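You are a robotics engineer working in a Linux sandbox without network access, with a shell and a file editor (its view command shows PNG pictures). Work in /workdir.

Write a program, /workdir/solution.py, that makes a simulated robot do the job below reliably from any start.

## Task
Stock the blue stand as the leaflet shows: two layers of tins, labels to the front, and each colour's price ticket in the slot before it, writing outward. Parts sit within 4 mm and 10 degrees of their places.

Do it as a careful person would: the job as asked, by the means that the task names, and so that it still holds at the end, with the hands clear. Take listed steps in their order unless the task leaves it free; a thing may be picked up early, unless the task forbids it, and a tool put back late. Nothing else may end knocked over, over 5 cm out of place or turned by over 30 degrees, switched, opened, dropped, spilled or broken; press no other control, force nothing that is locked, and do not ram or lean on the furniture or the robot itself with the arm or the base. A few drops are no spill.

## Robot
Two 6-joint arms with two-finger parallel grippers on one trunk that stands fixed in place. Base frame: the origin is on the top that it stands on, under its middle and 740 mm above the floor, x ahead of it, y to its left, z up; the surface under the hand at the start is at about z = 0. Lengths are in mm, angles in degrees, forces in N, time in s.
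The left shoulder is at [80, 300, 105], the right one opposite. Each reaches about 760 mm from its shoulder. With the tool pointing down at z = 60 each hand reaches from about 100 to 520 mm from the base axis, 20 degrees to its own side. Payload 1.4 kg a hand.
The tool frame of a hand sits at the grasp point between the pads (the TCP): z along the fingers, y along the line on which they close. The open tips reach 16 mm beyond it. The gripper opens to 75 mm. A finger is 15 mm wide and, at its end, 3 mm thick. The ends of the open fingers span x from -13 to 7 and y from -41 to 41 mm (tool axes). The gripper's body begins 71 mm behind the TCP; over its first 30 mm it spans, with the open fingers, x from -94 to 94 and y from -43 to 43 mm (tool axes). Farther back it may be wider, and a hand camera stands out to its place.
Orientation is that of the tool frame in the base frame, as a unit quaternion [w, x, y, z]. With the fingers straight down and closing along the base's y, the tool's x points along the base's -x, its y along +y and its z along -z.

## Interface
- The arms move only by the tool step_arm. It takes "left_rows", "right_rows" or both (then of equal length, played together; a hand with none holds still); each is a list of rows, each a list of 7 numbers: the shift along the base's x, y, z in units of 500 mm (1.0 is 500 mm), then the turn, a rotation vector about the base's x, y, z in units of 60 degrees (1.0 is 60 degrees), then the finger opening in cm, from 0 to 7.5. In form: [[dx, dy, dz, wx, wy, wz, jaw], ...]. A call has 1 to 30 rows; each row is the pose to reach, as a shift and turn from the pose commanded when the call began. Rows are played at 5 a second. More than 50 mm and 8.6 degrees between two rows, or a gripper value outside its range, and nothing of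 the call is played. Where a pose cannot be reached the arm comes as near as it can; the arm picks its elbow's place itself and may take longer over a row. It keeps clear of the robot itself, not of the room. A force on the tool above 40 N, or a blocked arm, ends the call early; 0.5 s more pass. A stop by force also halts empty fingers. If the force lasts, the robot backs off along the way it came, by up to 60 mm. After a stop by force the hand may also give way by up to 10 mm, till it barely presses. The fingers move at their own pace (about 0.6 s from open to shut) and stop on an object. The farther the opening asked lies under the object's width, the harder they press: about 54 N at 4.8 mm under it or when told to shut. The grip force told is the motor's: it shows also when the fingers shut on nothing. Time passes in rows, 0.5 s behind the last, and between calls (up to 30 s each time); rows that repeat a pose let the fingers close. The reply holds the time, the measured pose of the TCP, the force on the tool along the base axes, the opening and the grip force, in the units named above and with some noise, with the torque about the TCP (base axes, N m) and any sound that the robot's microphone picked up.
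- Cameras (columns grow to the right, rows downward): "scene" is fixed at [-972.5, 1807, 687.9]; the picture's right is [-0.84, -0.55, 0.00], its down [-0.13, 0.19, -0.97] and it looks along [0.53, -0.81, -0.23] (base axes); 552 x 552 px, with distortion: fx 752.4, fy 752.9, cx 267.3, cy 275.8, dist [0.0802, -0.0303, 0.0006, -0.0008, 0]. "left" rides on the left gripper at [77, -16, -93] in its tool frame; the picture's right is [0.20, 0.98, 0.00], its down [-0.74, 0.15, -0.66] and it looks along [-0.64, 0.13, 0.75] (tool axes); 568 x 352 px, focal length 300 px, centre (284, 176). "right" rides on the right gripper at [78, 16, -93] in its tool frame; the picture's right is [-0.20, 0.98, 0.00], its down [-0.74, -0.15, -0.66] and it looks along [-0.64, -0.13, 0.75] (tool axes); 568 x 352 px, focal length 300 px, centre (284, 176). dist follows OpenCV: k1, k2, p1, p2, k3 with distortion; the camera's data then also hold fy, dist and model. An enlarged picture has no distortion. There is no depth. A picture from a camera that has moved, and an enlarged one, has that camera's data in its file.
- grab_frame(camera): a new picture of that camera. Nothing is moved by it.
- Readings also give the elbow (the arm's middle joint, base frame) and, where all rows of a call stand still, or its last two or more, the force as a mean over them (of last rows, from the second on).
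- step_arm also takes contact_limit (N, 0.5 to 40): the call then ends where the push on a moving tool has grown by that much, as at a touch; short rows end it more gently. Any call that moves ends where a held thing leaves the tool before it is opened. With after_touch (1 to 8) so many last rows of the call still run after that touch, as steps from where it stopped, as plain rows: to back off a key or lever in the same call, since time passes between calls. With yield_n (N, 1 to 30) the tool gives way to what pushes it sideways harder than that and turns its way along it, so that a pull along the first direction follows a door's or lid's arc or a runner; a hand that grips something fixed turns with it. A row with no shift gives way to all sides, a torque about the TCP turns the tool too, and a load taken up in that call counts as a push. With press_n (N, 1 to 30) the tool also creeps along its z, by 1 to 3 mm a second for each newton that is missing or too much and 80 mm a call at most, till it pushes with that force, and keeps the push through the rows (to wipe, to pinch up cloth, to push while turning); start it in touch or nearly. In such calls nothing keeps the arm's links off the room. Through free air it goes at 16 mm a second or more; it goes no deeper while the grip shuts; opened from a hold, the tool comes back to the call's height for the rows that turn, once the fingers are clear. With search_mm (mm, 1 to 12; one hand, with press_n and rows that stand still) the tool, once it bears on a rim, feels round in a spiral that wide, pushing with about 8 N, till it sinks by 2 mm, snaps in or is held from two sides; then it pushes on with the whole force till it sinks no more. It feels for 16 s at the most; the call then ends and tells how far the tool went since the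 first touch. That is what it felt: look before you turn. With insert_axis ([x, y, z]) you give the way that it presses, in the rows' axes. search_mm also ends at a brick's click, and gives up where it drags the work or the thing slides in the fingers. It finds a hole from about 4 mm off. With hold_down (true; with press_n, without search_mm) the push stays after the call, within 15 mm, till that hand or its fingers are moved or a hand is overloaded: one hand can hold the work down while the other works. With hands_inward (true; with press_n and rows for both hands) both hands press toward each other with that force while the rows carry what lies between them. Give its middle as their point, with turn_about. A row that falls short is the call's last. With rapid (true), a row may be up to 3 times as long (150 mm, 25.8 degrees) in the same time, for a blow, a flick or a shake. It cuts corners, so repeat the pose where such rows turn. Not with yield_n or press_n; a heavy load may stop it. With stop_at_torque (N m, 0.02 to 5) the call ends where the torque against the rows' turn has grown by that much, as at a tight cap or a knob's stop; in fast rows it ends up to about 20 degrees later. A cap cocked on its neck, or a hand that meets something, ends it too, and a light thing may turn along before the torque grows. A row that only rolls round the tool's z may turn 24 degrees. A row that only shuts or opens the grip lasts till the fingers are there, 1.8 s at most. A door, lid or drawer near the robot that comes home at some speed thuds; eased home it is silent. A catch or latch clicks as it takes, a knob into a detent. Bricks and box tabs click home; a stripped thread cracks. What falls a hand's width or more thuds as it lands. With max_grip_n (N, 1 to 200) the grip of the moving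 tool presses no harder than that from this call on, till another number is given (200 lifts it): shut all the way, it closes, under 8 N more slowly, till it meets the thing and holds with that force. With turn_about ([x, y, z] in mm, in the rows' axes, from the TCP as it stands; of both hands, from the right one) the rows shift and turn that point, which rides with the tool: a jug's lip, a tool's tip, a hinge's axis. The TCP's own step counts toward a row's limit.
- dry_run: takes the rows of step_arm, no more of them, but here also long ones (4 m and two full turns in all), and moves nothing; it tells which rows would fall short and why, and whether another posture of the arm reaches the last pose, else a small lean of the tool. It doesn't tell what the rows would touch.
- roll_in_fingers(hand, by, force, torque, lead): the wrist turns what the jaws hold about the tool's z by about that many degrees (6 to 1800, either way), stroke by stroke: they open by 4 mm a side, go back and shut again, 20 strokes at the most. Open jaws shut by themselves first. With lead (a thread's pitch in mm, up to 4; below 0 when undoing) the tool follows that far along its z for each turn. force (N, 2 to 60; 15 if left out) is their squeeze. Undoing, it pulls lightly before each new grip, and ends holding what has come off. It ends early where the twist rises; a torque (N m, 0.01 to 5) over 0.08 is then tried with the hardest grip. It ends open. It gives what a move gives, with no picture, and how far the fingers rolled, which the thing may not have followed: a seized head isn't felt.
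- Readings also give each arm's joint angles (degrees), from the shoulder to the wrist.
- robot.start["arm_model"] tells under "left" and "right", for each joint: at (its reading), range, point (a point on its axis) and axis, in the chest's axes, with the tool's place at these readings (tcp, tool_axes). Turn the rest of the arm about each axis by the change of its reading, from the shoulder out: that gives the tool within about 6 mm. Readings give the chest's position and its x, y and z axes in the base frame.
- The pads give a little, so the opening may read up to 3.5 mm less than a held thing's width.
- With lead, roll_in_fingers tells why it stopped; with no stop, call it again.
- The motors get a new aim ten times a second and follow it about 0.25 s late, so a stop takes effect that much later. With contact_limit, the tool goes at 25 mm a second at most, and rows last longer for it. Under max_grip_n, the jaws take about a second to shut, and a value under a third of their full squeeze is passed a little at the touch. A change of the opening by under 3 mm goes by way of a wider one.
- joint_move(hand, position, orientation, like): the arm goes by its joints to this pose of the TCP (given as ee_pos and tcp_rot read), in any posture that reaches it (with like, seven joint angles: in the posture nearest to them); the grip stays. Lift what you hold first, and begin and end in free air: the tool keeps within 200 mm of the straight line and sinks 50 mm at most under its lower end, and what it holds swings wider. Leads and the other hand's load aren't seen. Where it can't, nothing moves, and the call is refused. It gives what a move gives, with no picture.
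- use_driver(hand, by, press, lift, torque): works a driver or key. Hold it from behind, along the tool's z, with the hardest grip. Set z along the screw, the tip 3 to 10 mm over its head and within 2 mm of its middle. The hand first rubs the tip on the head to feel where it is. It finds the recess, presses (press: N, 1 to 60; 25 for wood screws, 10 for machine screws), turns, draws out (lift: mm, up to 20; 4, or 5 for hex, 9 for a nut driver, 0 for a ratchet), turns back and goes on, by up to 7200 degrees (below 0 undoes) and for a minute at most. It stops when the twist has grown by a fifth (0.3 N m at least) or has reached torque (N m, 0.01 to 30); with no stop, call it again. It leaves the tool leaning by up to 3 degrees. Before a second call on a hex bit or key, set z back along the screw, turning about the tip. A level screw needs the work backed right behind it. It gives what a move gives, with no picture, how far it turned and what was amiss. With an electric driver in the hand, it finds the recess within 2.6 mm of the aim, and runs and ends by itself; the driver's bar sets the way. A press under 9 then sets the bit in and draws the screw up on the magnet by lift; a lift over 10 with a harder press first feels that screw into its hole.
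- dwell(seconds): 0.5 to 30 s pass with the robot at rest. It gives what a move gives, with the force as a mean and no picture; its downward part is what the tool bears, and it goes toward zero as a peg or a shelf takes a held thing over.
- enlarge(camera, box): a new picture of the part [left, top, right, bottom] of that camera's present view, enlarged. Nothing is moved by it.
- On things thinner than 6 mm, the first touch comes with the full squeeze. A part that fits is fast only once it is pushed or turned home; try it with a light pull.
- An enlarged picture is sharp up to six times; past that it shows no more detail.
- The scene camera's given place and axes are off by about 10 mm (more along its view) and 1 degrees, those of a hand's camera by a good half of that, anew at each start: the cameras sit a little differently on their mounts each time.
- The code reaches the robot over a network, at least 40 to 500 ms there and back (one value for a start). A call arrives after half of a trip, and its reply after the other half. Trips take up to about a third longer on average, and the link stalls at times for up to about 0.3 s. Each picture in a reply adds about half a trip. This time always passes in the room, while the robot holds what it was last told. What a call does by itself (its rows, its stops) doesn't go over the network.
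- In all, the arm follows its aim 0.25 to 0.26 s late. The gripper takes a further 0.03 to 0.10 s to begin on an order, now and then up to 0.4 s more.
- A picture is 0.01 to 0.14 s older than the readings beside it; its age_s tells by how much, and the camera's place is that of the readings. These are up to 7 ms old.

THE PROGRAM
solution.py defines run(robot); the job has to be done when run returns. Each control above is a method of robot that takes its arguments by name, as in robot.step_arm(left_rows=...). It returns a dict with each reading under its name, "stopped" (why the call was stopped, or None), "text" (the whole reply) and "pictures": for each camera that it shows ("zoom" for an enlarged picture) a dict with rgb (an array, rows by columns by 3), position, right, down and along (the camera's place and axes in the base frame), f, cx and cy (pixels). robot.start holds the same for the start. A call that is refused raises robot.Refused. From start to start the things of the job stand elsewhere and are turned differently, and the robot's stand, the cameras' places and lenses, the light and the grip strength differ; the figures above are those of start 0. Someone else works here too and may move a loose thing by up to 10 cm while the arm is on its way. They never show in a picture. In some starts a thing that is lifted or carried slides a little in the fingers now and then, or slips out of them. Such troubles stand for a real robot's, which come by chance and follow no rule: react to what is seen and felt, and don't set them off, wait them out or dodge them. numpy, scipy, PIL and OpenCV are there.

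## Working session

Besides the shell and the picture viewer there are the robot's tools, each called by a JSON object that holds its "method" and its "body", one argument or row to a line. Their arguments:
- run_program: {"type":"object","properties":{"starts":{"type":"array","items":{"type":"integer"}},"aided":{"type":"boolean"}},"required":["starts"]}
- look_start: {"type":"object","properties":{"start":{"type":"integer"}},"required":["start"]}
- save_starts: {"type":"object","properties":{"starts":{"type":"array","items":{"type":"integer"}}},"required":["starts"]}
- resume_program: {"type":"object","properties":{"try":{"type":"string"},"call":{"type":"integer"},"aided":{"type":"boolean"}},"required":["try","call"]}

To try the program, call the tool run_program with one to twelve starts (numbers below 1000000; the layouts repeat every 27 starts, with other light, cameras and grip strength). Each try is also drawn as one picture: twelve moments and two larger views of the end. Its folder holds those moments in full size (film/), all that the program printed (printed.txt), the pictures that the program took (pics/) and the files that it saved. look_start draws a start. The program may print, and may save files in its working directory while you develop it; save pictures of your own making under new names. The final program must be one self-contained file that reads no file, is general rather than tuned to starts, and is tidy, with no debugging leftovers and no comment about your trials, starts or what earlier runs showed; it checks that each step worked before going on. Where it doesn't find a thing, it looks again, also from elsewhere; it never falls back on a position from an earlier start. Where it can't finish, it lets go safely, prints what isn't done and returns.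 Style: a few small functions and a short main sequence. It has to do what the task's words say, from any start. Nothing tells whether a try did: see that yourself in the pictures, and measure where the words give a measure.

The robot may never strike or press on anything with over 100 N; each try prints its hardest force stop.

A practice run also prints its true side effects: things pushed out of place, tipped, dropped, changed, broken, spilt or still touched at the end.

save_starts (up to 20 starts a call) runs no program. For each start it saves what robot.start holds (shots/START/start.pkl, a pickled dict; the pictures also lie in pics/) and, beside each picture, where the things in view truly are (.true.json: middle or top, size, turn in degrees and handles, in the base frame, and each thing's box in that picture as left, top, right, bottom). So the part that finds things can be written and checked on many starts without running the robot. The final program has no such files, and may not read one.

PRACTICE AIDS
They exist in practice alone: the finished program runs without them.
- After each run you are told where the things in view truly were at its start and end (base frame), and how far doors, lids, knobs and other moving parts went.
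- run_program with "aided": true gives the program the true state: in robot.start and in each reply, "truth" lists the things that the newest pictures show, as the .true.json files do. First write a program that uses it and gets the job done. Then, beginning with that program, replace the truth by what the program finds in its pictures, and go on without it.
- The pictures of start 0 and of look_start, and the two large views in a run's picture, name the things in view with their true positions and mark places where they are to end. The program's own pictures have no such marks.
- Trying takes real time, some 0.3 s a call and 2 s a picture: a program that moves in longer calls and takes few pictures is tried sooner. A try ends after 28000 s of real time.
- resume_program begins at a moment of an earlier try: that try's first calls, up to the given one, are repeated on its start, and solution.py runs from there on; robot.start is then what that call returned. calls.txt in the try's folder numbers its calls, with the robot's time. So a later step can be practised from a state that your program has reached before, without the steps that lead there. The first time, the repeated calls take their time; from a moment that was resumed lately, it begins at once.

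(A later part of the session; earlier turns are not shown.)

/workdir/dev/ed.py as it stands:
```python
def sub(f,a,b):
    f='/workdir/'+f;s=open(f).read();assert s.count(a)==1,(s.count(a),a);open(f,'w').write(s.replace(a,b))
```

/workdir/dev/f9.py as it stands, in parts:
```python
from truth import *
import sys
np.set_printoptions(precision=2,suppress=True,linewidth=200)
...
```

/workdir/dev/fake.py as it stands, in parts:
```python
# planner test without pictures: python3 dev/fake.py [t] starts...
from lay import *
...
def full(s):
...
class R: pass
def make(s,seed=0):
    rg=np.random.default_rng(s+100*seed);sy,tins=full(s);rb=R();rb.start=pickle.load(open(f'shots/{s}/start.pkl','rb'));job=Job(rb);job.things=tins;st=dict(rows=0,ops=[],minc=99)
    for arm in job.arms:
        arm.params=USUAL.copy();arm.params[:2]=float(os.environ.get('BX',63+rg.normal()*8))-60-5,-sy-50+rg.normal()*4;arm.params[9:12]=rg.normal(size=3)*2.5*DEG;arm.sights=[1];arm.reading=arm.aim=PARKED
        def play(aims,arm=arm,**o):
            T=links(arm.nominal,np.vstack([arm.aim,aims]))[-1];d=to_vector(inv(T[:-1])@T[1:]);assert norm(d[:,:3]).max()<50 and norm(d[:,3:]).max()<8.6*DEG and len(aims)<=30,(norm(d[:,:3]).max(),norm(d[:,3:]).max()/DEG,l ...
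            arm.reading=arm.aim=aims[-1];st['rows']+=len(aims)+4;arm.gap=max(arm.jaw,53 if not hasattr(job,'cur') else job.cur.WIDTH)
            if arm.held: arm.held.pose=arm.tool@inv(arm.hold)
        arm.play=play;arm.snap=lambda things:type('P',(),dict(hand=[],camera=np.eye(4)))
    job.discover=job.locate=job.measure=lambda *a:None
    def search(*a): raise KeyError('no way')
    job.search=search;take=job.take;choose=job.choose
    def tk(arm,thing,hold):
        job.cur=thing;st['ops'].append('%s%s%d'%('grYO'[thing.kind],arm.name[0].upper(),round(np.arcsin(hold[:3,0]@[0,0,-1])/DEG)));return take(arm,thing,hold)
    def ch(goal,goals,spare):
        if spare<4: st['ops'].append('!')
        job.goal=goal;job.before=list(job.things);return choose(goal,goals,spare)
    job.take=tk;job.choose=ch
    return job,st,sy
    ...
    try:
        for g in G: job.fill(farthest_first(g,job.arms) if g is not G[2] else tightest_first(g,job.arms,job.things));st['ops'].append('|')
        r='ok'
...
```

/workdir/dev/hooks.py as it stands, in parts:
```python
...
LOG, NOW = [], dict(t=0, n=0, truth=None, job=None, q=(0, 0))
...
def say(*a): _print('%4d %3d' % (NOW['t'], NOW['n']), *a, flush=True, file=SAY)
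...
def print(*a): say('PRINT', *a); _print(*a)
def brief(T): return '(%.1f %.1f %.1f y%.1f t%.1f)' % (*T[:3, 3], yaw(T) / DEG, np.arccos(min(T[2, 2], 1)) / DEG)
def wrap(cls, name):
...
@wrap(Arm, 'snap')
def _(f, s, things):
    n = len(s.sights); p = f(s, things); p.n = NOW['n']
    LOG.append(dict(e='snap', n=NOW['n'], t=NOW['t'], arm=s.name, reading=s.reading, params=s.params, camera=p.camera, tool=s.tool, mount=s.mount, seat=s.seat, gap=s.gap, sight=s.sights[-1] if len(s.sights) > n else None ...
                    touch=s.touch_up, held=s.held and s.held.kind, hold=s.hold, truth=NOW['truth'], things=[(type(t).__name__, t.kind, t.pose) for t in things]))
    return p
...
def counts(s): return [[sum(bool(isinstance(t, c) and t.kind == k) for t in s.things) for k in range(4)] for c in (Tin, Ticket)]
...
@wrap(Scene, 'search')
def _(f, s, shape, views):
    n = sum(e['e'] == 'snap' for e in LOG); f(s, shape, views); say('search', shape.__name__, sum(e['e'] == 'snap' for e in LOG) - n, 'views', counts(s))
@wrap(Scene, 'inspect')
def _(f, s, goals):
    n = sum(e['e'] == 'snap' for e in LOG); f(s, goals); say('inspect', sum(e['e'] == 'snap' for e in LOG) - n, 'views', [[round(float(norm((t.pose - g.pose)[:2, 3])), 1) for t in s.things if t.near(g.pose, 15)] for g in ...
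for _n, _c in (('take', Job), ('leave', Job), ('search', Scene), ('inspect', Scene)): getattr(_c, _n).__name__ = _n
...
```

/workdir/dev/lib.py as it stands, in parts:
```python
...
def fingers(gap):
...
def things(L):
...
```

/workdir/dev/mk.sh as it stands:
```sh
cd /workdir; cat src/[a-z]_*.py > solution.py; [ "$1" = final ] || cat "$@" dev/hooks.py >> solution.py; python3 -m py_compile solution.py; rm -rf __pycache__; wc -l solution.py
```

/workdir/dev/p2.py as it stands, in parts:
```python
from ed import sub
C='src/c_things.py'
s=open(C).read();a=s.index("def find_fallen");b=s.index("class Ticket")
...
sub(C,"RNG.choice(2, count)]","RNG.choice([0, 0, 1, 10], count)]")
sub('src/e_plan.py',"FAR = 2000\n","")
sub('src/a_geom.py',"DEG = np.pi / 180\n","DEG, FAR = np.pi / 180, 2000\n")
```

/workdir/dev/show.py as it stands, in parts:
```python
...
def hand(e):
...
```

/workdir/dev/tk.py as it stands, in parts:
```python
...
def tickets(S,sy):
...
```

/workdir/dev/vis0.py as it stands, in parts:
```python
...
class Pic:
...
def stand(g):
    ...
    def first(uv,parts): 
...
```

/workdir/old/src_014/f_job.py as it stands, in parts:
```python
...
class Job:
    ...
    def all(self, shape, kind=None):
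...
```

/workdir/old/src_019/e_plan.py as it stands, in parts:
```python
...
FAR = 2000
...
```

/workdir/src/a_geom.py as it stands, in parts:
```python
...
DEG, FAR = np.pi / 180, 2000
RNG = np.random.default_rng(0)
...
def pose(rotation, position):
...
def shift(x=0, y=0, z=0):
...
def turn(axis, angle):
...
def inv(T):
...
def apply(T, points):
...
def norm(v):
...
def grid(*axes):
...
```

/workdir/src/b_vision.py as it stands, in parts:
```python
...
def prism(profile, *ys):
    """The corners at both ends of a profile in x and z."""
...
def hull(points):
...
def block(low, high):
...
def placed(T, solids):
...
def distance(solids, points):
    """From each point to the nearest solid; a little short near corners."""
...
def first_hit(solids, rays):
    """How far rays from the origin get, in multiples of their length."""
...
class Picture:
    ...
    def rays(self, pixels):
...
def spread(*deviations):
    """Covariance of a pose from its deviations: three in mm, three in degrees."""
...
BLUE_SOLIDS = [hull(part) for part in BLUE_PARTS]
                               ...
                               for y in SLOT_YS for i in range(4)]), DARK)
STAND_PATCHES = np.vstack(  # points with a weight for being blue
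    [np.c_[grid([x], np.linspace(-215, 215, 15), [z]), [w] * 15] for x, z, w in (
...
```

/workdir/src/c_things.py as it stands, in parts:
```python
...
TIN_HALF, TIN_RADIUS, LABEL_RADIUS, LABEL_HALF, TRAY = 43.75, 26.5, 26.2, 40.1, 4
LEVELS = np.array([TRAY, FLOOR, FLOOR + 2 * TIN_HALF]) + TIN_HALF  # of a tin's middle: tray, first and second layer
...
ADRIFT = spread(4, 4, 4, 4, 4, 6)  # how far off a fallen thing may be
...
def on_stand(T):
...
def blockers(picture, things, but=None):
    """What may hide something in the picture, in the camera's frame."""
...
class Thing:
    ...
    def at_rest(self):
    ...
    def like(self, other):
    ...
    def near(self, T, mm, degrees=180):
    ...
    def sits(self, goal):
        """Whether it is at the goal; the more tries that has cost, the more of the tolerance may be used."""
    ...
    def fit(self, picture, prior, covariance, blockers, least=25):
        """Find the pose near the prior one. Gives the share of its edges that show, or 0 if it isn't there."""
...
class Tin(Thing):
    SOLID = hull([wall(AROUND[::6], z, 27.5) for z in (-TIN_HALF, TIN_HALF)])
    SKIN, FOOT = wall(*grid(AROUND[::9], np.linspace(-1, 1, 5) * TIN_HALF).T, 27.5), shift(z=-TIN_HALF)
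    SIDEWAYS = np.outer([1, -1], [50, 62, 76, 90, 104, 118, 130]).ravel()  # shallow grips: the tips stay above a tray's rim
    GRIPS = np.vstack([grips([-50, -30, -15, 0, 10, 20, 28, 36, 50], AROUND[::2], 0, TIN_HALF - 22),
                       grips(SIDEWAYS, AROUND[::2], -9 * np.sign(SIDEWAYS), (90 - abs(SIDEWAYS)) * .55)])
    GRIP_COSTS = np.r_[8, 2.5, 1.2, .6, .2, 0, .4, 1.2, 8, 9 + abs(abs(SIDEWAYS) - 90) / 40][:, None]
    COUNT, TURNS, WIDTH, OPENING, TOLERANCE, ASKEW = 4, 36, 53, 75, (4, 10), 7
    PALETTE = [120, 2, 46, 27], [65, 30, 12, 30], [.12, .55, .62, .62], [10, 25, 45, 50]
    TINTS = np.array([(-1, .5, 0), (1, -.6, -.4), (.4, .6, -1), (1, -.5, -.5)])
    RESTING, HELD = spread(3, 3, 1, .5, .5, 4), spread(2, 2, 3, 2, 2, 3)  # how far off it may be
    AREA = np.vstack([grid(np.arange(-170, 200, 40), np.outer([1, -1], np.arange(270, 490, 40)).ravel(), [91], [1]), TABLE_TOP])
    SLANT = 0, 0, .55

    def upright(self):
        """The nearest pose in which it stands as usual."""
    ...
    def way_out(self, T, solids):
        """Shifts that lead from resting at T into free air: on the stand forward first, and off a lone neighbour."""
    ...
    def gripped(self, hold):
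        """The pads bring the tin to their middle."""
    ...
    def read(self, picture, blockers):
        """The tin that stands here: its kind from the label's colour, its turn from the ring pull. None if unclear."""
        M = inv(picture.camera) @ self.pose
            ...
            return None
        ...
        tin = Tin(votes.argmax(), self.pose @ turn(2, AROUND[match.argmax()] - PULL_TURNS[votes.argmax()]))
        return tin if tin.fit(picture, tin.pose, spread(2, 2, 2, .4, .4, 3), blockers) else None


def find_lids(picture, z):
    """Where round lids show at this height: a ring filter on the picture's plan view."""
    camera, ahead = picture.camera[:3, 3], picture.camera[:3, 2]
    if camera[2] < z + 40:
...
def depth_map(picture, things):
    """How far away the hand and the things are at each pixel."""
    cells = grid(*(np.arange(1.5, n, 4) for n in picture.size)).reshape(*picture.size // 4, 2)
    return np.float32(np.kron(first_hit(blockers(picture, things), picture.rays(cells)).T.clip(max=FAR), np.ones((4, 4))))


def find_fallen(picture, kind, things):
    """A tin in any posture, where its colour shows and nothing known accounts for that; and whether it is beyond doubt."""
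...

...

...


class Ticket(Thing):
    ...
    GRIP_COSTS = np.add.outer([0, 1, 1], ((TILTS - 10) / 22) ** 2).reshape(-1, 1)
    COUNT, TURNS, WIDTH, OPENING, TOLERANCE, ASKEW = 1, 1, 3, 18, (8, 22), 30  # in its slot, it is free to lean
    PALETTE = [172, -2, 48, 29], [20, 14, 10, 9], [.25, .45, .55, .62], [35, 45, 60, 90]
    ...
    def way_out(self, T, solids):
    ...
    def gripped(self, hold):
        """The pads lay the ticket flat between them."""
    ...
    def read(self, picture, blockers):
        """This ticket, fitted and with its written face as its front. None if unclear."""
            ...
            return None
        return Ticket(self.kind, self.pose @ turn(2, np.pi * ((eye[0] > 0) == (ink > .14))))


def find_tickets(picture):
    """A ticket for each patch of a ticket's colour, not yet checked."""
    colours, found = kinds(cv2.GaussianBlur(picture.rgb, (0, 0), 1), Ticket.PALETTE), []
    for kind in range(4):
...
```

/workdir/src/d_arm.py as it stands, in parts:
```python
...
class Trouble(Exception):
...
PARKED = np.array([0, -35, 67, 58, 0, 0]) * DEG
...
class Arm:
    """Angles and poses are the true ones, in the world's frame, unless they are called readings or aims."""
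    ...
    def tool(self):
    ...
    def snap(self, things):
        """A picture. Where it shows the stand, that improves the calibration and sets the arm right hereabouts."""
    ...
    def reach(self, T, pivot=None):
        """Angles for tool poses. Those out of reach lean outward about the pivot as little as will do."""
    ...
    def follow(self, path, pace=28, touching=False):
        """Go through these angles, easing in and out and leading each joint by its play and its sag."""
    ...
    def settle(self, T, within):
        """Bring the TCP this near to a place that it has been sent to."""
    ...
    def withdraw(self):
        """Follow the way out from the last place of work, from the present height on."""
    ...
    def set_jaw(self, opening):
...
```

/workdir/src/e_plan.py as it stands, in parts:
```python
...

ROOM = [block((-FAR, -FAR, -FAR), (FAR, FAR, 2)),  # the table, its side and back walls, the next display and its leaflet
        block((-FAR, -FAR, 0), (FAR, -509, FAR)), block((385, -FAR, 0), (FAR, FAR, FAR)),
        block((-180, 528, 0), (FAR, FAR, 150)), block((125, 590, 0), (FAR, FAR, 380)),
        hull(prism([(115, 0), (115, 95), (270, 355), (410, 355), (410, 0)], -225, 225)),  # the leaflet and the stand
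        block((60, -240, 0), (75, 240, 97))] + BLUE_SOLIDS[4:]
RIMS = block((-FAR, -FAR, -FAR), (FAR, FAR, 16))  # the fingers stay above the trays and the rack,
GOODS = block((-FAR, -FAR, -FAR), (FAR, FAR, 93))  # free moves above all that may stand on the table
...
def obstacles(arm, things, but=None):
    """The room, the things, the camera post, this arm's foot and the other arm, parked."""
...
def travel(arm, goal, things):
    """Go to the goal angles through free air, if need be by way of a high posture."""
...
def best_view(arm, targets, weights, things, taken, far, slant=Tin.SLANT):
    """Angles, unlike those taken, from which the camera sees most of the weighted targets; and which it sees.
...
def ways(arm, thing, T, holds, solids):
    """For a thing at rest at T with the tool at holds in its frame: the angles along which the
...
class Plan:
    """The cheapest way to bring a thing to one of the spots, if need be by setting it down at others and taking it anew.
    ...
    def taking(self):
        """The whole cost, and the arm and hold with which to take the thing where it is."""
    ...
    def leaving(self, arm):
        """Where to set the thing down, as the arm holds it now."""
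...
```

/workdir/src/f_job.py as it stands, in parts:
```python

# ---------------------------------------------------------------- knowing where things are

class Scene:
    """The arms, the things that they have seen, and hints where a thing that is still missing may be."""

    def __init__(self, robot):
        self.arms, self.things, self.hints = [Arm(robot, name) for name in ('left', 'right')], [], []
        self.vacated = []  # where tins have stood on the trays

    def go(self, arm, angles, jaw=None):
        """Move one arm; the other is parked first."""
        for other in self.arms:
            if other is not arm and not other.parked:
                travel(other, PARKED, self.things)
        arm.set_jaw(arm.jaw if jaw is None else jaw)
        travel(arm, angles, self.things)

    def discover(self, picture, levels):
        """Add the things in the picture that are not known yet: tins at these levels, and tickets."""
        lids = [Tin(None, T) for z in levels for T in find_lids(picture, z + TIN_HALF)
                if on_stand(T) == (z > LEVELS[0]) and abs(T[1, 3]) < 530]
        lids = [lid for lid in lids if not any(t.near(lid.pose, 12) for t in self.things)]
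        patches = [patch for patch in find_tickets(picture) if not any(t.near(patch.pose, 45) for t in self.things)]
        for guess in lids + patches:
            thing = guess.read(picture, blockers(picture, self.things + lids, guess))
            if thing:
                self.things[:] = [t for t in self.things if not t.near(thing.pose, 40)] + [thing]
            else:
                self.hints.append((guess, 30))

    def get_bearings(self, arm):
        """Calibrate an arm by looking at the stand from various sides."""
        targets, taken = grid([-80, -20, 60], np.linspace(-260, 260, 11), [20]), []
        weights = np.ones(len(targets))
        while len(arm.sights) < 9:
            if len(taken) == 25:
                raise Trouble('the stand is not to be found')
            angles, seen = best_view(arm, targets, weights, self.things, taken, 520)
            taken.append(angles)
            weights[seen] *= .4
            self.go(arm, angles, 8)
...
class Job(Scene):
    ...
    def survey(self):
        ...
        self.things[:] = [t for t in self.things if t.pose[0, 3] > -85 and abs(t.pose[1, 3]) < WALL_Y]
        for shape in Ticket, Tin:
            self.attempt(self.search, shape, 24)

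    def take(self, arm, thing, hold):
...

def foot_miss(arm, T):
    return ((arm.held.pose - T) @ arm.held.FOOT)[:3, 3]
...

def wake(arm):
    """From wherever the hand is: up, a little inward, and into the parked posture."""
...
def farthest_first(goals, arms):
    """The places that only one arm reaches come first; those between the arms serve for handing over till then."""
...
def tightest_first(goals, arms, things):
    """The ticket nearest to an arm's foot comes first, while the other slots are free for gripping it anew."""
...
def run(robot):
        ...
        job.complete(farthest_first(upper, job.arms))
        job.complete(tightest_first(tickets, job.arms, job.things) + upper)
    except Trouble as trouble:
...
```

View /workdir/dev/a.png

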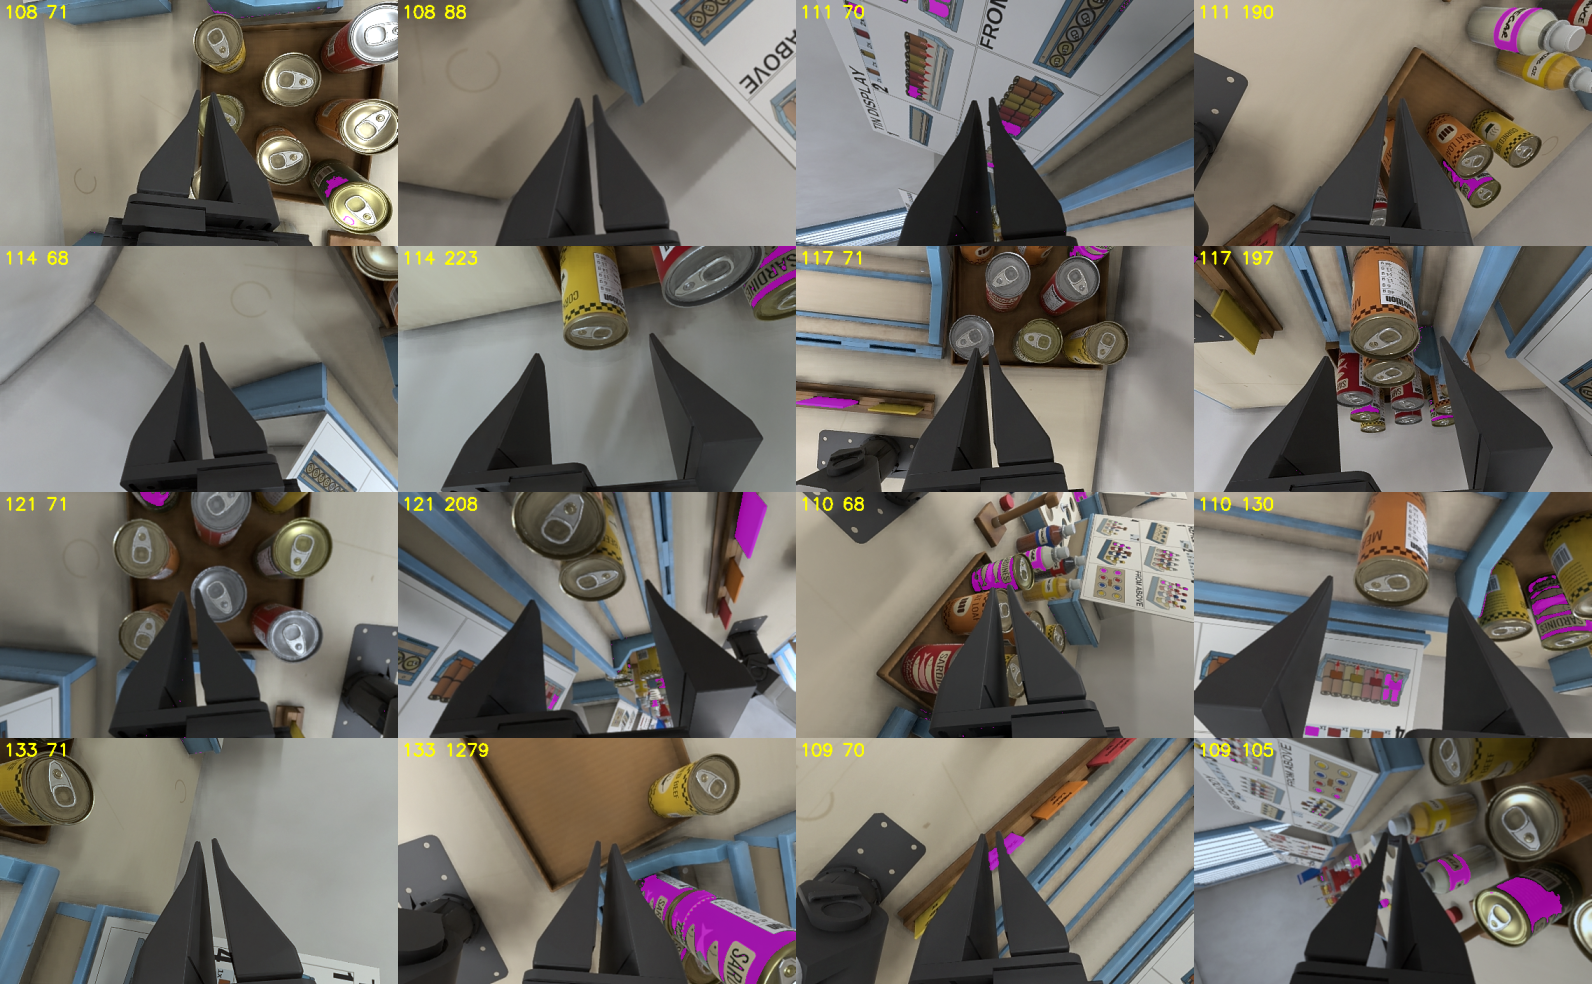

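```bash
cd /workdir; export OMP_NUM_THREADS=1 PYTHONPATH=$PYTHONPATH:dev; cat > /tmp/e.py <<'E'
from ed import sub
c='src/c_things.py'
sub('src/b_vision.py',"""STAND_PATCHES = np.vstack(""","""DISPLAYS = [hull(prism([(115, 0), (115, 95), (270, 355), (410, 355), (410, 0)], -225, 225)),  # the leaflet's easel,
            block((-180, 528, 0), (FAR, FAR, 150)), block((125, 590, 0), (FAR, FAR, 380))]  # the next stand and its leaflet
STAND_PATCHES = np.vstack(""")
sub('src/e_plan.py',"""ROOM = [block((-FAR, -FAR, -FAR), (FAR, FAR, 2)),  # the table, its side and back walls, the next display and its leaflet
        block((-FAR, -FAR, 0), (FAR, -509, FAR)), block((385, -FAR, 0), (FAR, FAR, FAR)),
        block((-180, 528, 0), (FAR, FAR, 150)), block((125, 590, 0), (FAR, FAR, 380)),
        hull(prism([(115, 0), (115, 95), (270, 355), (410, 355), (410, 0)], -225, 225)),  # the leaflet and the stand
        block((60, -240, 0), (75, 240, 97))] + BLUE_SOLIDS[4:]
""","""ROOM = [block((-FAR, -FAR, -FAR), (FAR, FAR, 2)), block((-FAR, -FAR, 0), (FAR, -509, FAR)),  # the table and its two walls
        block((385, -FAR, 0), (FAR, FAR, FAR)), block((60, -240, 0), (75, 240, 97))] + BLUE_SOLIDS[4:] + DISPLAYS
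""")
sub(c,'''    """How far away the hand and the things are at each pixel."""
    cells = grid(*(np.arange(1.5, n, 4) for n in picture.size)).reshape(*picture.size // 4, 2)
    return np.float32(np.kron(first_hit(blockers(picture, things), picture.rays(cells)).T.clip(max=FAR), np.ones((4, 4))))
''','''    """How far away the hand, the displays and the things are at each pixel."""
    cells = grid(*(np.arange(1.5, n, 4) for n in picture.size)).reshape(*picture.size // 4, 2)
    depths = first_hit(blockers(picture, things) + placed(inv(picture.camera), DISPLAYS), picture.rays(cells))
    return np.float32(np.kron(depths.T.clip(max=FAR), np.ones((4, 4))))
''')
sub(c,"COUNT, TURNS, WIDTH, OPENING, TOLERANCE, ASKEW = 4, 36, 53, 75, (4, 10), 7","COUNT, TURNS, WIDTH, OPENING, TOLERANCE, ASKEW, SKEW = 4, 36, 53, 75, (4, 10), 7, .18")
sub(c,"COUNT, TURNS, WIDTH, OPENING, TOLERANCE, ASKEW = 1, 1, 3, 18, (8, 22), 30","COUNT, TURNS, WIDTH, OPENING, TOLERANCE, ASKEW, SKEW = 1, 1, 3, 18, (8, 22), 30, .6")
E
python3 /tmp/e.py; python3 dev/f9.py f | awk '{print $2,$3}' | sort | uniq -c;  python3 dev/f9.py u
```

```text
     16 0 SURE
      8 0 hint
     31 1 SURE
     14 1 hint
      6 3 SURE
      3 3 hint
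[(0, 'badhint', 5), (0, 'clean', 22), (0, 'hint', 6), (0, 'none', 12), (1, 'badhint', 1), (1, 'clean', 14), (1, 'falsehint', 1), (1, 'good', 3), (1, 'hint', 3), (1, 'none', 5), (2, 'clean', 18), (2, 'good', 7), (2, 'hint', 13), (2, 'none', 2), (3, 'clean', 19), (3, 'falsehint', 1), (3, 'good', 3), (3, 'hint', 3), (3, 'none', 2)]
```

```bash
cd /workdir; export OMP_NUM_THREADS=1 PYTHONPATH=$PYTHONPATH:dev; cat > /tmp/e.py <<'E'
s=open('src/f_job.py').read();tail=s[s.index('def foot_miss'):]
head='''

# ---------------------------------------------------------------- knowing where things are

class Scene:
    """The arms, the things that they have seen, the goals taken up so far, and hints where a missing thing may be."""

    def __init__(self, robot):
        self.arms = [Arm(robot, name) for name in ('left', 'right')]
        self.things, self.stages, self.hints, self.unsure = [], [], [], True
        self.vacated = []  # where tins have stood on the trays

    @property
    def goals(self):
        return sum(self.stages, [])

    def missing(self, goals):
        return [goal for goal in goals if not any(t.sits(goal) for t in self.things)]

    def loose(self):
        return [t for t in self.things if not any(t.sits(goal) for goal in self.goals)]

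    def exposed(self):
        return [t for t in self.things if not any(other.near(shift(z=2 * TIN_HALF) @ t.pose, 30) for other in self.things)]

    def lacking(self, shape):
        """The kind of each thing of this shape that is not known."""
        known = [t.kind for t in self.things if isinstance(t, shape)]
        return [kind for kind in range(4) for _ in range(shape.COUNT - known.count(kind))]

    def note(self, thing):
        self.things[:] = [t for t in self.things if not (type(t) is type(thing) and t.near(thing.pose, 40))] + [thing]

    def forget(self, thing, radius):
        self.things[:] = [t for t in self.things if t is not thing]
        self.hints.append((thing, radius))
        self.unsure = True

    def go(self, arm, angles, things):
        """Move one arm; the other is parked first."""
        for other in self.arms:
            if other is not arm and not other.parked:
                travel(other, PARKED, things)
        travel(arm, angles, things)

    def discover(self, picture, levels):
        """Add the things in the picture that are not known yet: tins at these levels, and tickets."""
        lids = [Tin(None, T) for z in levels for T in find_lids(picture, z + TIN_HALF)
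                if on_stand(T) == (z > LEVELS[0]) and abs(T[1, 3]) < 530]
        lids = [lid for lid in lids if not any(t.near(lid.pose, 12) for t in self.things)]
        patches = [patch for patch in find_tickets(picture) if not any(t.near(patch.pose, 45) for t in self.things)]
        for guess in lids + patches:
            thing = guess.read(picture, blockers(picture, self.things + lids, guess))
            if thing:
                self.note(thing)
            else:
                self.hints.append((guess, 30))

    def discover_fallen(self, picture, shape):
        for kind in set(self.lacking(shape)):
            thing, sure = shape.find_fallen(picture, kind, self.things)
            if sure:
                self.note(thing)
            elif thing:
                self.hints += [(thing, 30)] * 2

    def get_bearings(self, arm):
        """Calibrate an arm by looking at the stand from various sides."""
        targets, taken = grid([-80, -20, 60], np.linspace(-260, 260, 11), [20]), []
        weights = np.ones(len(targets))
        arm.set_jaw(8)
        while len(arm.sights) < 9:
            if len(taken) == 25:
                raise Trouble('the stand is not to be found')
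            angles, seen = best_view(arm, targets, weights, self.things, taken, 520)
            taken.append(angles)
            weights[seen] *= .4
            self.go(arm, angles, self.things)
            picture = arm.snap(self.things)
            if len(arm.sights) > 4:
                self.discover(picture, LEVELS[:1])

    def search(self, shape):
        """Look round till all things of this shape are known."""
        targets, taken = shape.AREA.copy(), {arm: [] for arm in self.arms}
        for view in range(24):
            if not self.lacking(shape):
                return
            for guess, radius in self.hints:
                if isinstance(guess, shape):
                    middle = np.r_[apply(guess.pose, guess.SKIN).mean(0)[:2], apply(guess.pose, guess.SKIN)[:, 2].max(), 1.5 * .85 ** view]
                    targets = np.vstack([targets, middle + RNG.uniform(-radius, radius, (8, 4)) * [1, 1, 0, 0]])
            self.hints = [hint for hint in self.hints if not isinstance(hint[0], shape)]
            known = [t.pose[:2, 3] for t in self.things if isinstance(t, shape) and t.pose[2, 3] < LEVELS[0] + 5]
            targets = targets[[all(norm(target[:2] - at) > 40 for at in known) for target in targets]]
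            options = [(arm, *best_view(arm, targets[:, :3], targets[:, 3], self.things + self.goals, taken[arm],
                                        320 - 4 * view, shape.SLANT)) for arm in self.arms]
            arm, angles, seen = max(options, key=lambda option: option[2] @ targets[:, 3] * (.35 if option[0].parked else 1))
            taken[arm].append(angles)
            targets[seen, 3] *= .35
            arm.set_jaw(8)
            self.go(arm, angles, self.things + self.goals)
            picture = arm.snap(self.things)
            self.discover(picture, LEVELS)
            if len(self.lacking(shape)) <= 2 or view > 11:
                self.discover_fallen(picture, shape)

    def measure(self, picture, thing, least=25):
        doubt = ADRIFT if thing.fallen else thing.RESTING
        return thing.fit(picture, thing.at_rest(), doubt, blockers(picture, self.things, thing), least)

    def view(self, arm, things, taken):
        """Bring the camera to where it sees the first of these things well, and as many of the others as it can."""
        tops = [points[points[:, 2] >= np.median(points[:, 2])] for points in (apply(t.pose, t.SKIN) for t in things)]
        weights = np.concatenate([np.full(len(top), (1 if k else 5) / len(top)) for k, top in enumerate(tops)])
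        taken.append(best_view(arm, np.vstack(tops), weights, self.things + self.goals, taken, 240)[0])
        self.go(arm, taken[-1], self.things + self.goals)

    def locate(self, arm, thing):
        """Measure where a resting thing is: from here, else from elsewhere. One that is not there is forgotten."""
        taken = []
        while True:
            picture = arm.snap(self.things)
            found = self.measure(picture, thing)
            self.discover(picture, LEVELS[abs(LEVELS - thing.pose[2, 3]) < 10])
            if found or thing not in self.things:
                return picture
            if len(taken) == 2:
                self.forget(thing, 100)
                return picture
            self.view(arm, [thing], taken)

    def inspect(self, things):
        """Measure these things anew."""
        left = sorted(things, key=lambda t: t.pose[1, 3])
        while left:
            arm = min(self.arms, key=lambda arm: norm((arm.base - left[0].pose)[:3, 3]))
            self.view(arm, left, [])
            picture = self.locate(arm, left.pop(0))
            left = [t for t in left if t in self.things
                    and not (t.near(picture.camera, 260) and self.measure(picture, t, 60))]


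# ---------------------------------------------------------------- handling things

class Job(Scene):
    def attempt(self, step, *arguments):
        """Do a step; if it goes wrong, get the hands into free air."""
        try:
            step(*arguments)
        except Trouble as trouble:
            print('%s: %s' % (step.__name__, trouble))
            for arm in self.arms:
                with suppress(Trouble):
                    arm.set_jaw(arm.jaw or (0 if arm.held else arm.opening))
                    arm.withdraw()

    def catch_up(self):
        """Check what a thing that slipped may have hit, and look for whatever has gone missing."""
        for arm in self.arms:
            if arm.lost:
                (thing, ends), arm.lost = arm.lost, None
                thing.pose = arm.origin
                self.forget(thing, 30)
                self.hints += [(type(thing)(thing.kind, shift(x, y, 20)), radius) for x, y in ends for radius in (60, 120, 240)]
                self.attempt(self.inspect, [t for t in self.exposed() if norm(t.pose[:2, 3] - ends).min() < 130])
        if self.unsure:
            for shape in Ticket, Tin:
                self.attempt(self.search, shape)
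        self.hints, self.unsure = [], False

    def take(self, arm, thing, hold):
        """Look again from just above the thing; if all is as planned, grip it and lift it clear."""
        before, count = thing.at_rest(), len(self.things)
        arm.set_jaw(thing.OPENING)
        self.go(arm, ways(arm, thing, before, hold, obstacles(arm, self.things, thing))[0][-1], self.things)
        there = arm.tool
        self.locate(arm, thing)
        T = thing.at_rest()
        if (thing not in self.loose() or len(self.things) != count or norm((arm.tool - there)[:3, 3]) > 15
                or not type(thing)(thing.kind, T).near(before, 7, 10)):
            return
        arm.way_out, laden = ways(arm, thing, T, hold, obstacles(arm, self.things, thing))
        arm.follow(arm.way_out[-2::-1], 10)
        arm.settle(T @ hold, 1.8)
        arm.opening, arm.origin = thing.OPENING, T
        arm.set_jaw(0)
        if abs(arm.gap - thing.WIDTH) > min(4, .6 * thing.WIDTH):
            raise Trouble('the grip missed')
        if isinstance(thing, Tin) and not (thing.fallen or on_stand(T) or any(thing.near(V, 40) for V in self.vacated)):
            self.vacated.append(T)
        arm.held, arm.hold, arm.way_out = thing, thing.gripped(inv(T) @ arm.tool), laden
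        arm.withdraw()
        self.check_hold(arm)

    def check_hold(self, arm):
        """See how the held thing lies in the fingers; if that is not as it was, it may have slid down."""
        picture, thing = arm.snap(self.things), arm.held
        expected, hidden = arm.tool @ inv(arm.hold), blockers(picture, self.things, thing)
        fits = [(0, expected), (thing.fit(picture, expected, thing.HELD, hidden), thing.pose)]
        if fits[1][0] < .65:
            fits += [(thing.fit(picture, shift(z=-z) @ expected, 14 * thing.HELD, hidden) - .05, thing.pose) for z in (0, 16, 32)]
        thing.pose = max(fits, key=lambda fit: fit[0])[1]
        arm.hold = inv(thing.pose) @ arm.tool

    def leave(self, arm, plan):
        """Set the held thing down where the plan says, let go, and see where it and its neighbours came to rest."""
        thing, solids, T = arm.held, obstacles(arm, self.things), None
        for _ in range(4):
            earlier, T = T, plan.leaving(arm)
            if earlier is not None and np.allclose(earlier, T):
                break
            self.go(arm, ways(arm, thing, T, arm.hold, solids)[1][-1], self.things)
            self.check_hold(arm)
        shifts, arm.way_out = shift(*thing.way_out(T, solids).T), ways(arm, thing, T, arm.hold, solids)[1]
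        arm.follow(arm.way_out[-2:1:-1], 12)
        arm.settle(shifts[1] @ T @ arm.hold, 2.5)
        self.check_hold(arm)
        (insert if isinstance(thing, Ticket) else set_down)(arm, T, shifts[0])
        arm.way_out, arm.held, thing.pose = ways(arm, thing, T, arm.hold, solids)[0], None, T
        arm.set_jaw(thing.OPENING)
        arm.withdraw()
        picture = self.locate(arm, thing)
        for other in self.things:
            if other is not thing and other.near(T, 70):
                self.measure(picture, other, 60)

    def put_back(self, arm):
        """Set the held thing down where it was or where there is room; failing that, right below the hand."""
        thing = arm.held
        spots = [arm.origin] + self.free(thing, self.vacated * isinstance(thing, Tin))
        plan = Plan(self.arms, thing, spots, np.zeros((len(spots), thing.TURNS)), self.things, 0)
        for step in (self.leave, arm, plan), (self.leave, arm, plan), (let_go, arm):
            if arm.held:
                self.attempt(*step)

    def room(self, thing, T):
        """How far the thing would be, at T, from the walls and the other things."""
        return distance(ROOM[1:] + [solid for t in self.things if t is not thing for solid in t.solids()], apply(T, thing.SKIN)).min()

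    def free(self, thing, spots):
        return [T for T in spots if self.room(thing, T) > -4 and not any(t is not thing and t.near(T, 40) for t in self.things)]

    def plan_to_goal(self, thing, goal, spare):
        """On its way, the thing may be gripped anew where it stands, at other kinds' places, or on a tray near the stand."""
        stage = next(stage for stage in self.stages if goal in stage)
        vacated = sorted([T for T in self.vacated if T[1, 3] * thing.pose[1, 3] > 0 and isinstance(thing, Tin)],
                         key=lambda T: abs(T[1, 3]))
        places = [other.pose for other in stage if other.kind != goal.kind]
        spots = [goal.pose] + self.free(thing, places + [thing.at_rest()]) + self.free(thing, vacated)[:1]
        ends = np.full((len(spots), thing.TURNS), np.inf)
        ends[0, 0] = 0
        return Plan(self.arms, thing, spots, ends, self.things, spare)

    def plan_to_stand_up(self, tin, spare):
        """The tin may end on any free spot of the trays or the stand's floor, and first be laid between two of these."""
        upright = self.free(tin, [goal.pose for goal in self.stages[0]] + self.vacated)
        lying = [shift(*(A + B)[:2, 3] / 2, A[2, 3] - TIN_HALF + TIN_RADIUS) @ turn(2, np.arctan2(*(B - A)[1::-1, 3])) @ turn(1, np.pi / 2)
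                 for A in upright for B in upright if 40 < norm((A - B)[:2, 3]) < 110 and A[2, 3] == B[2, 3]]
        spots = upright + self.free(tin, lying) + [tin.pose]
        ends = np.full((len(spots), tin.TURNS), np.inf)
        for end, T in zip(ends, upright):
            end[:] = 5 * np.exp(-self.room(tin, T) / 10)
        return Plan(self.arms, tin, spots, ends, self.things, spare)

    def choose(self, goal, spare):
        """The plan, the arm and the hold for the loose thing that is best brought to the goal; None if none can be."""
        loose, options = [t for t in self.loose() if t.like(goal)], []
        for thing in [t for t in loose if on_stand(t.pose)] or loose:
            plan = self.plan_to_stand_up(thing, spare) if thing.fallen else self.plan_to_goal(thing, goal, spare)
            cost, arm, hold = plan.taking()
            if np.isfinite(cost):
                far_first = (goal.pose[2, 3] < 100) * abs((thing.pose - goal.pose)[1, 3]) / 20
                options.append((cost + 50 * thing.fallen - far_first, plan, arm, hold))
        return min(options, key=lambda option: option[0])[1:] if options else None

    def carry(self, plan, arm, hold):
        """Take a thing and set it down again. One that has been stood up is then looked at afresh."""
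        thing, fallen = plan.thing, plan.thing.fallen
        self.attempt(self.take, arm, thing, hold)
        for _ in range(3):
            if arm.held:
                self.attempt(self.leave, arm, plan)
        if arm.held:
            self.put_back(arm)
            self.doubt_all()
        elif fallen and not thing.fallen:
            self.forget(thing, 30)

    def doubt_all(self):
        for thing in self.loose():
            self.forget(thing, 30)
        self.unsure = True

    def advance(self, goals):
        """One carry for the first of these goals that allows it; what stands astray on the stand comes first."""
        astray = [t for t in self.loose() if on_stand(t.pose)]
        goals = sorted(goals, key=lambda goal: not any(t.like(goal) for t in astray))
        for goal, spare in [(goal, spare) for goal in goals for spare in (4, 1.5)] + [(goal, 0) for goal in goals]:
            choice = self.choose(goal, spare)
            if choice:
                goal.tries += 1
                return self.carry(*choice)
        for goal in goals:
            goal.tries += 4
        self.doubt_all()

    def fill(self):
        """Fill the goals, stage by stage."""
        self.catch_up()
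        while self.missing(self.goals):
            goals = [goal for goal in next(filter(None, map(self.missing, self.stages))) if goal.tries < 15]
            if not goals:
                raise Trouble('the %s cannot be placed' % self.missing(self.goals)[0])
            self.advance(goals)
            self.catch_up()

    def complete(self, goals):
        """Take up one more stage: fill it, measure all that shows on the stand anew, and put right what is off."""
        self.stages.append(goals)
        self.fill()
        self.attempt(self.inspect, [t for t in self.exposed() if on_stand(t.pose)])
        self.fill()

    def rest(self):
        for arm in self.arms * 2:
            if not arm.parked:
                self.attempt(travel, arm, PARKED, self.things + self.goals)


'''
tail=tail.replace('''def wake(arm):''','''def let_go(arm):
    """Lower the held thing till it rests on something, and open the fingers."""
    with suppress(Trouble):
        for _ in range(40):
            T = shift(z=-10) @ arm.tool
            arm.follow([arm.reach(T)], 4)
            if arm.tool[2, 3] > T[2, 3] + 5:
                break
    arm.held, arm.way_out = None, [arm.reach(shift(z=60) @ arm.tool)]
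    arm.set_jaw(arm.opening)
    arm.withdraw()


def wake(arm):''').replace('''        for shape in Ticket, Tin:
            job.attempt(job.search, shape, 24)
''','').replace("job.things) + upper)","job.things))")
open('src/f_job.py','w').write(head+tail)
from ed import sub
c='src/c_things.py'
sub(c,"def find_fallen(picture, kind, things):","def find_fallen_tin(picture, kind, things):")
sub(c,'''        return tin if tin.fit(picture, tin.pose, spread(2, 2, 2, .4, .4, 3), blockers) else None
''','''        return tin if tin.fit(picture, tin.pose, spread(2, 2, 2, .4, .4, 3), blockers) else None

    @staticmethod
    def find_fallen(picture, kind, things):
        return find_fallen_tin(picture, kind, things)
''')
sub(c,'''(ink > .14))))
''','''(ink > .14))))

    @staticmethod
    def find_fallen(picture, kind, things):
        return None, False
''')
sub('dev/f9.py',"import sys","import sys;find_fallen=find_fallen_tin")
sub('dev/hooks.py','''def _(f, s, shape, views):
    n = sum(e['e'] == 'snap' for e in LOG); f(s, shape, views); say('search', shape.__name__, sum(e['e'] == 'snap' for e in LOG) - n, 'views', counts(s))''','''def _(f, s, shape):
    n = sum(e['e'] == 'snap' for e in LOG); f(s, shape); say('search', shape.__name__, sum(e['e'] == 'snap' for e in LOG) - n, 'views', counts(s), [brief(t.pose) for t in s.things if t.fallen])
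@wrap(Scene, 'forget')
def _(f, s, thing, radius): f(s, thing, radius); say('   forget', thing, radius)
@wrap(Job, 'doubt_all')
def _(f, s): say('DOUBT ALL', [(str(t), brief(t.pose)) for t in s.loose() if t.fallen or on_stand(t.pose)]); f(s)''')
sub('dev/hooks.py','''def _(f, s, goals):
    n = sum(e['e'] == 'snap' for e in LOG); f(s, goals); say('inspect', sum(e['e'] == 'snap' for e in LOG) - n, 'views', [[round(float(norm((t.pose - g.pose)[:2, 3])), 1) for t in s.things if t.near(g.pose, 15)] for g in goals])''','''def _(f, s, things):
    n = sum(e['e'] == 'snap' for e in LOG); f(s, things); say('inspect', sum(e['e'] == 'snap' for e in LOG) - n, 'views', [[round(float(norm((t.pose - g.pose)[:2, 3])), 1) for g in s.goals if t.near(g.pose, 15)] for t in things])''')
E
python3 /tmp/e.py; sed -n '/^def run/,$p' src/f_job.py; cat dev/lay.py
```

```text
def run(robot):
    job = Job(robot)
    lower, upper = ([Tin(k // 2, shift(0, (3.5 - k) * PITCH, z)) for k in range(8)] for z in LEVELS[1:])
    tickets = [Ticket(k, Ticket(k, shift(SLOT_X, y, Ticket.LEVEL)).at_rest()) for k, y in enumerate(SLOT_YS)]
    try:
        for arm in job.arms:
            wake(arm)
        for arm in job.arms:
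            job.get_bearings(arm)
        job.complete(farthest_first(lower, job.arms))
        job.complete(farthest_first(upper, job.arms))
        job.complete(tightest_first(tickets, job.arms, job.things))
    except Trouble as trouble:
        print('stopped:', trouble)
    job.rest()
    for goal in job.missing(lower + upper + tickets):
        print('not done:', goal)
from lib import *
# complete layouts (stand frame) from the saved truths
STANDY={}
def layout(s):
    T={}
    for f in glob.glob(f'shots/{s}/pics/*.true.json'):
        t=json.load(open(f));t=t['things'] if isinstance(t,dict) else t
        for a in t: T[tuple(a['centre'])]=a
    tin=[a for a in T.values() if 'tin' in a['name']];ymin=min(a['centre'][1] for a in tin);sy=round((ymin+455)/50)*50
    out=[Tin(KIND[a['name']],shift(a['centre'][0]-310,a['centre'][1]-sy,47.75)@turn(2,(a['yaw']+90)*DEG)) for a in tin]
    return sy,out
if __name__=='__main__':
    for s in [0,2,3,5,12,14]:
        sy,T=layout(s);print(s,sy,[(t.kind,*t.pose[:2,3].astype(int).tolist(),round(yaw(t.pose)/DEG)) for t in sorted(T,key=lambda t:(t.pose[1,3]>0,t.kind,yaw(t.pose)))])
```

```bash
cd /workdir; export OMP_NUM_THREADS=1 PYTHONPATH=$PYTHONPATH:dev; cat > /tmp/e.py <<'E'
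from ed import sub
f='dev/fake.py'
sub(f,"job.discover=job.locate=job.measure=lambda *a:None","job.discover=job.locate=job.measure=job.catch_up=job.forget=job.check_hold=lambda *a:None")
sub(f,"job.search=search;","job.doubt_all=search;")
sub(f,"round(np.arcsin(hold[:3,0]@[0,0,-1])/DEG)))","round(np.arctan2(-hold[2,0],-hold[2,2])/DEG))+'F'*thing.fallen)")
sub(f,"def ch(goal,goals,spare):","def ch(goal,spare):")
sub(f,"return choose(goal,goals,spare)","return choose(goal,spare)")
sub(f,"for g in G: job.fill(farthest_first(g,job.arms) if g is not G[2] else tightest_first(g,job.arms,job.things));st['ops'].append('|')","for g in G: job.stages.append(farthest_first(g,job.arms) if g is not G[2] else tightest_first(g,job.arms,job.things));job.fill();st['ops'].append('|')")
E
python3 /tmp/e.py; (time python3 dev/fake.py 0 1 2 3 4 5 6 8 9 10 11 12 13) > dev/o1.txt 2>&1 & (python3 dev/fake.py 14 15 16 17 18 19 20 21 22 23 24 25 26) > dev/o2.txt 2>&1; wait; cat dev/o1.txt dev/o2.txt | cut -c1-330
```

```text
Still running in the background as job /tmp/bash_jobs.1000/f7b584c04bc5 (pid 7142).
```

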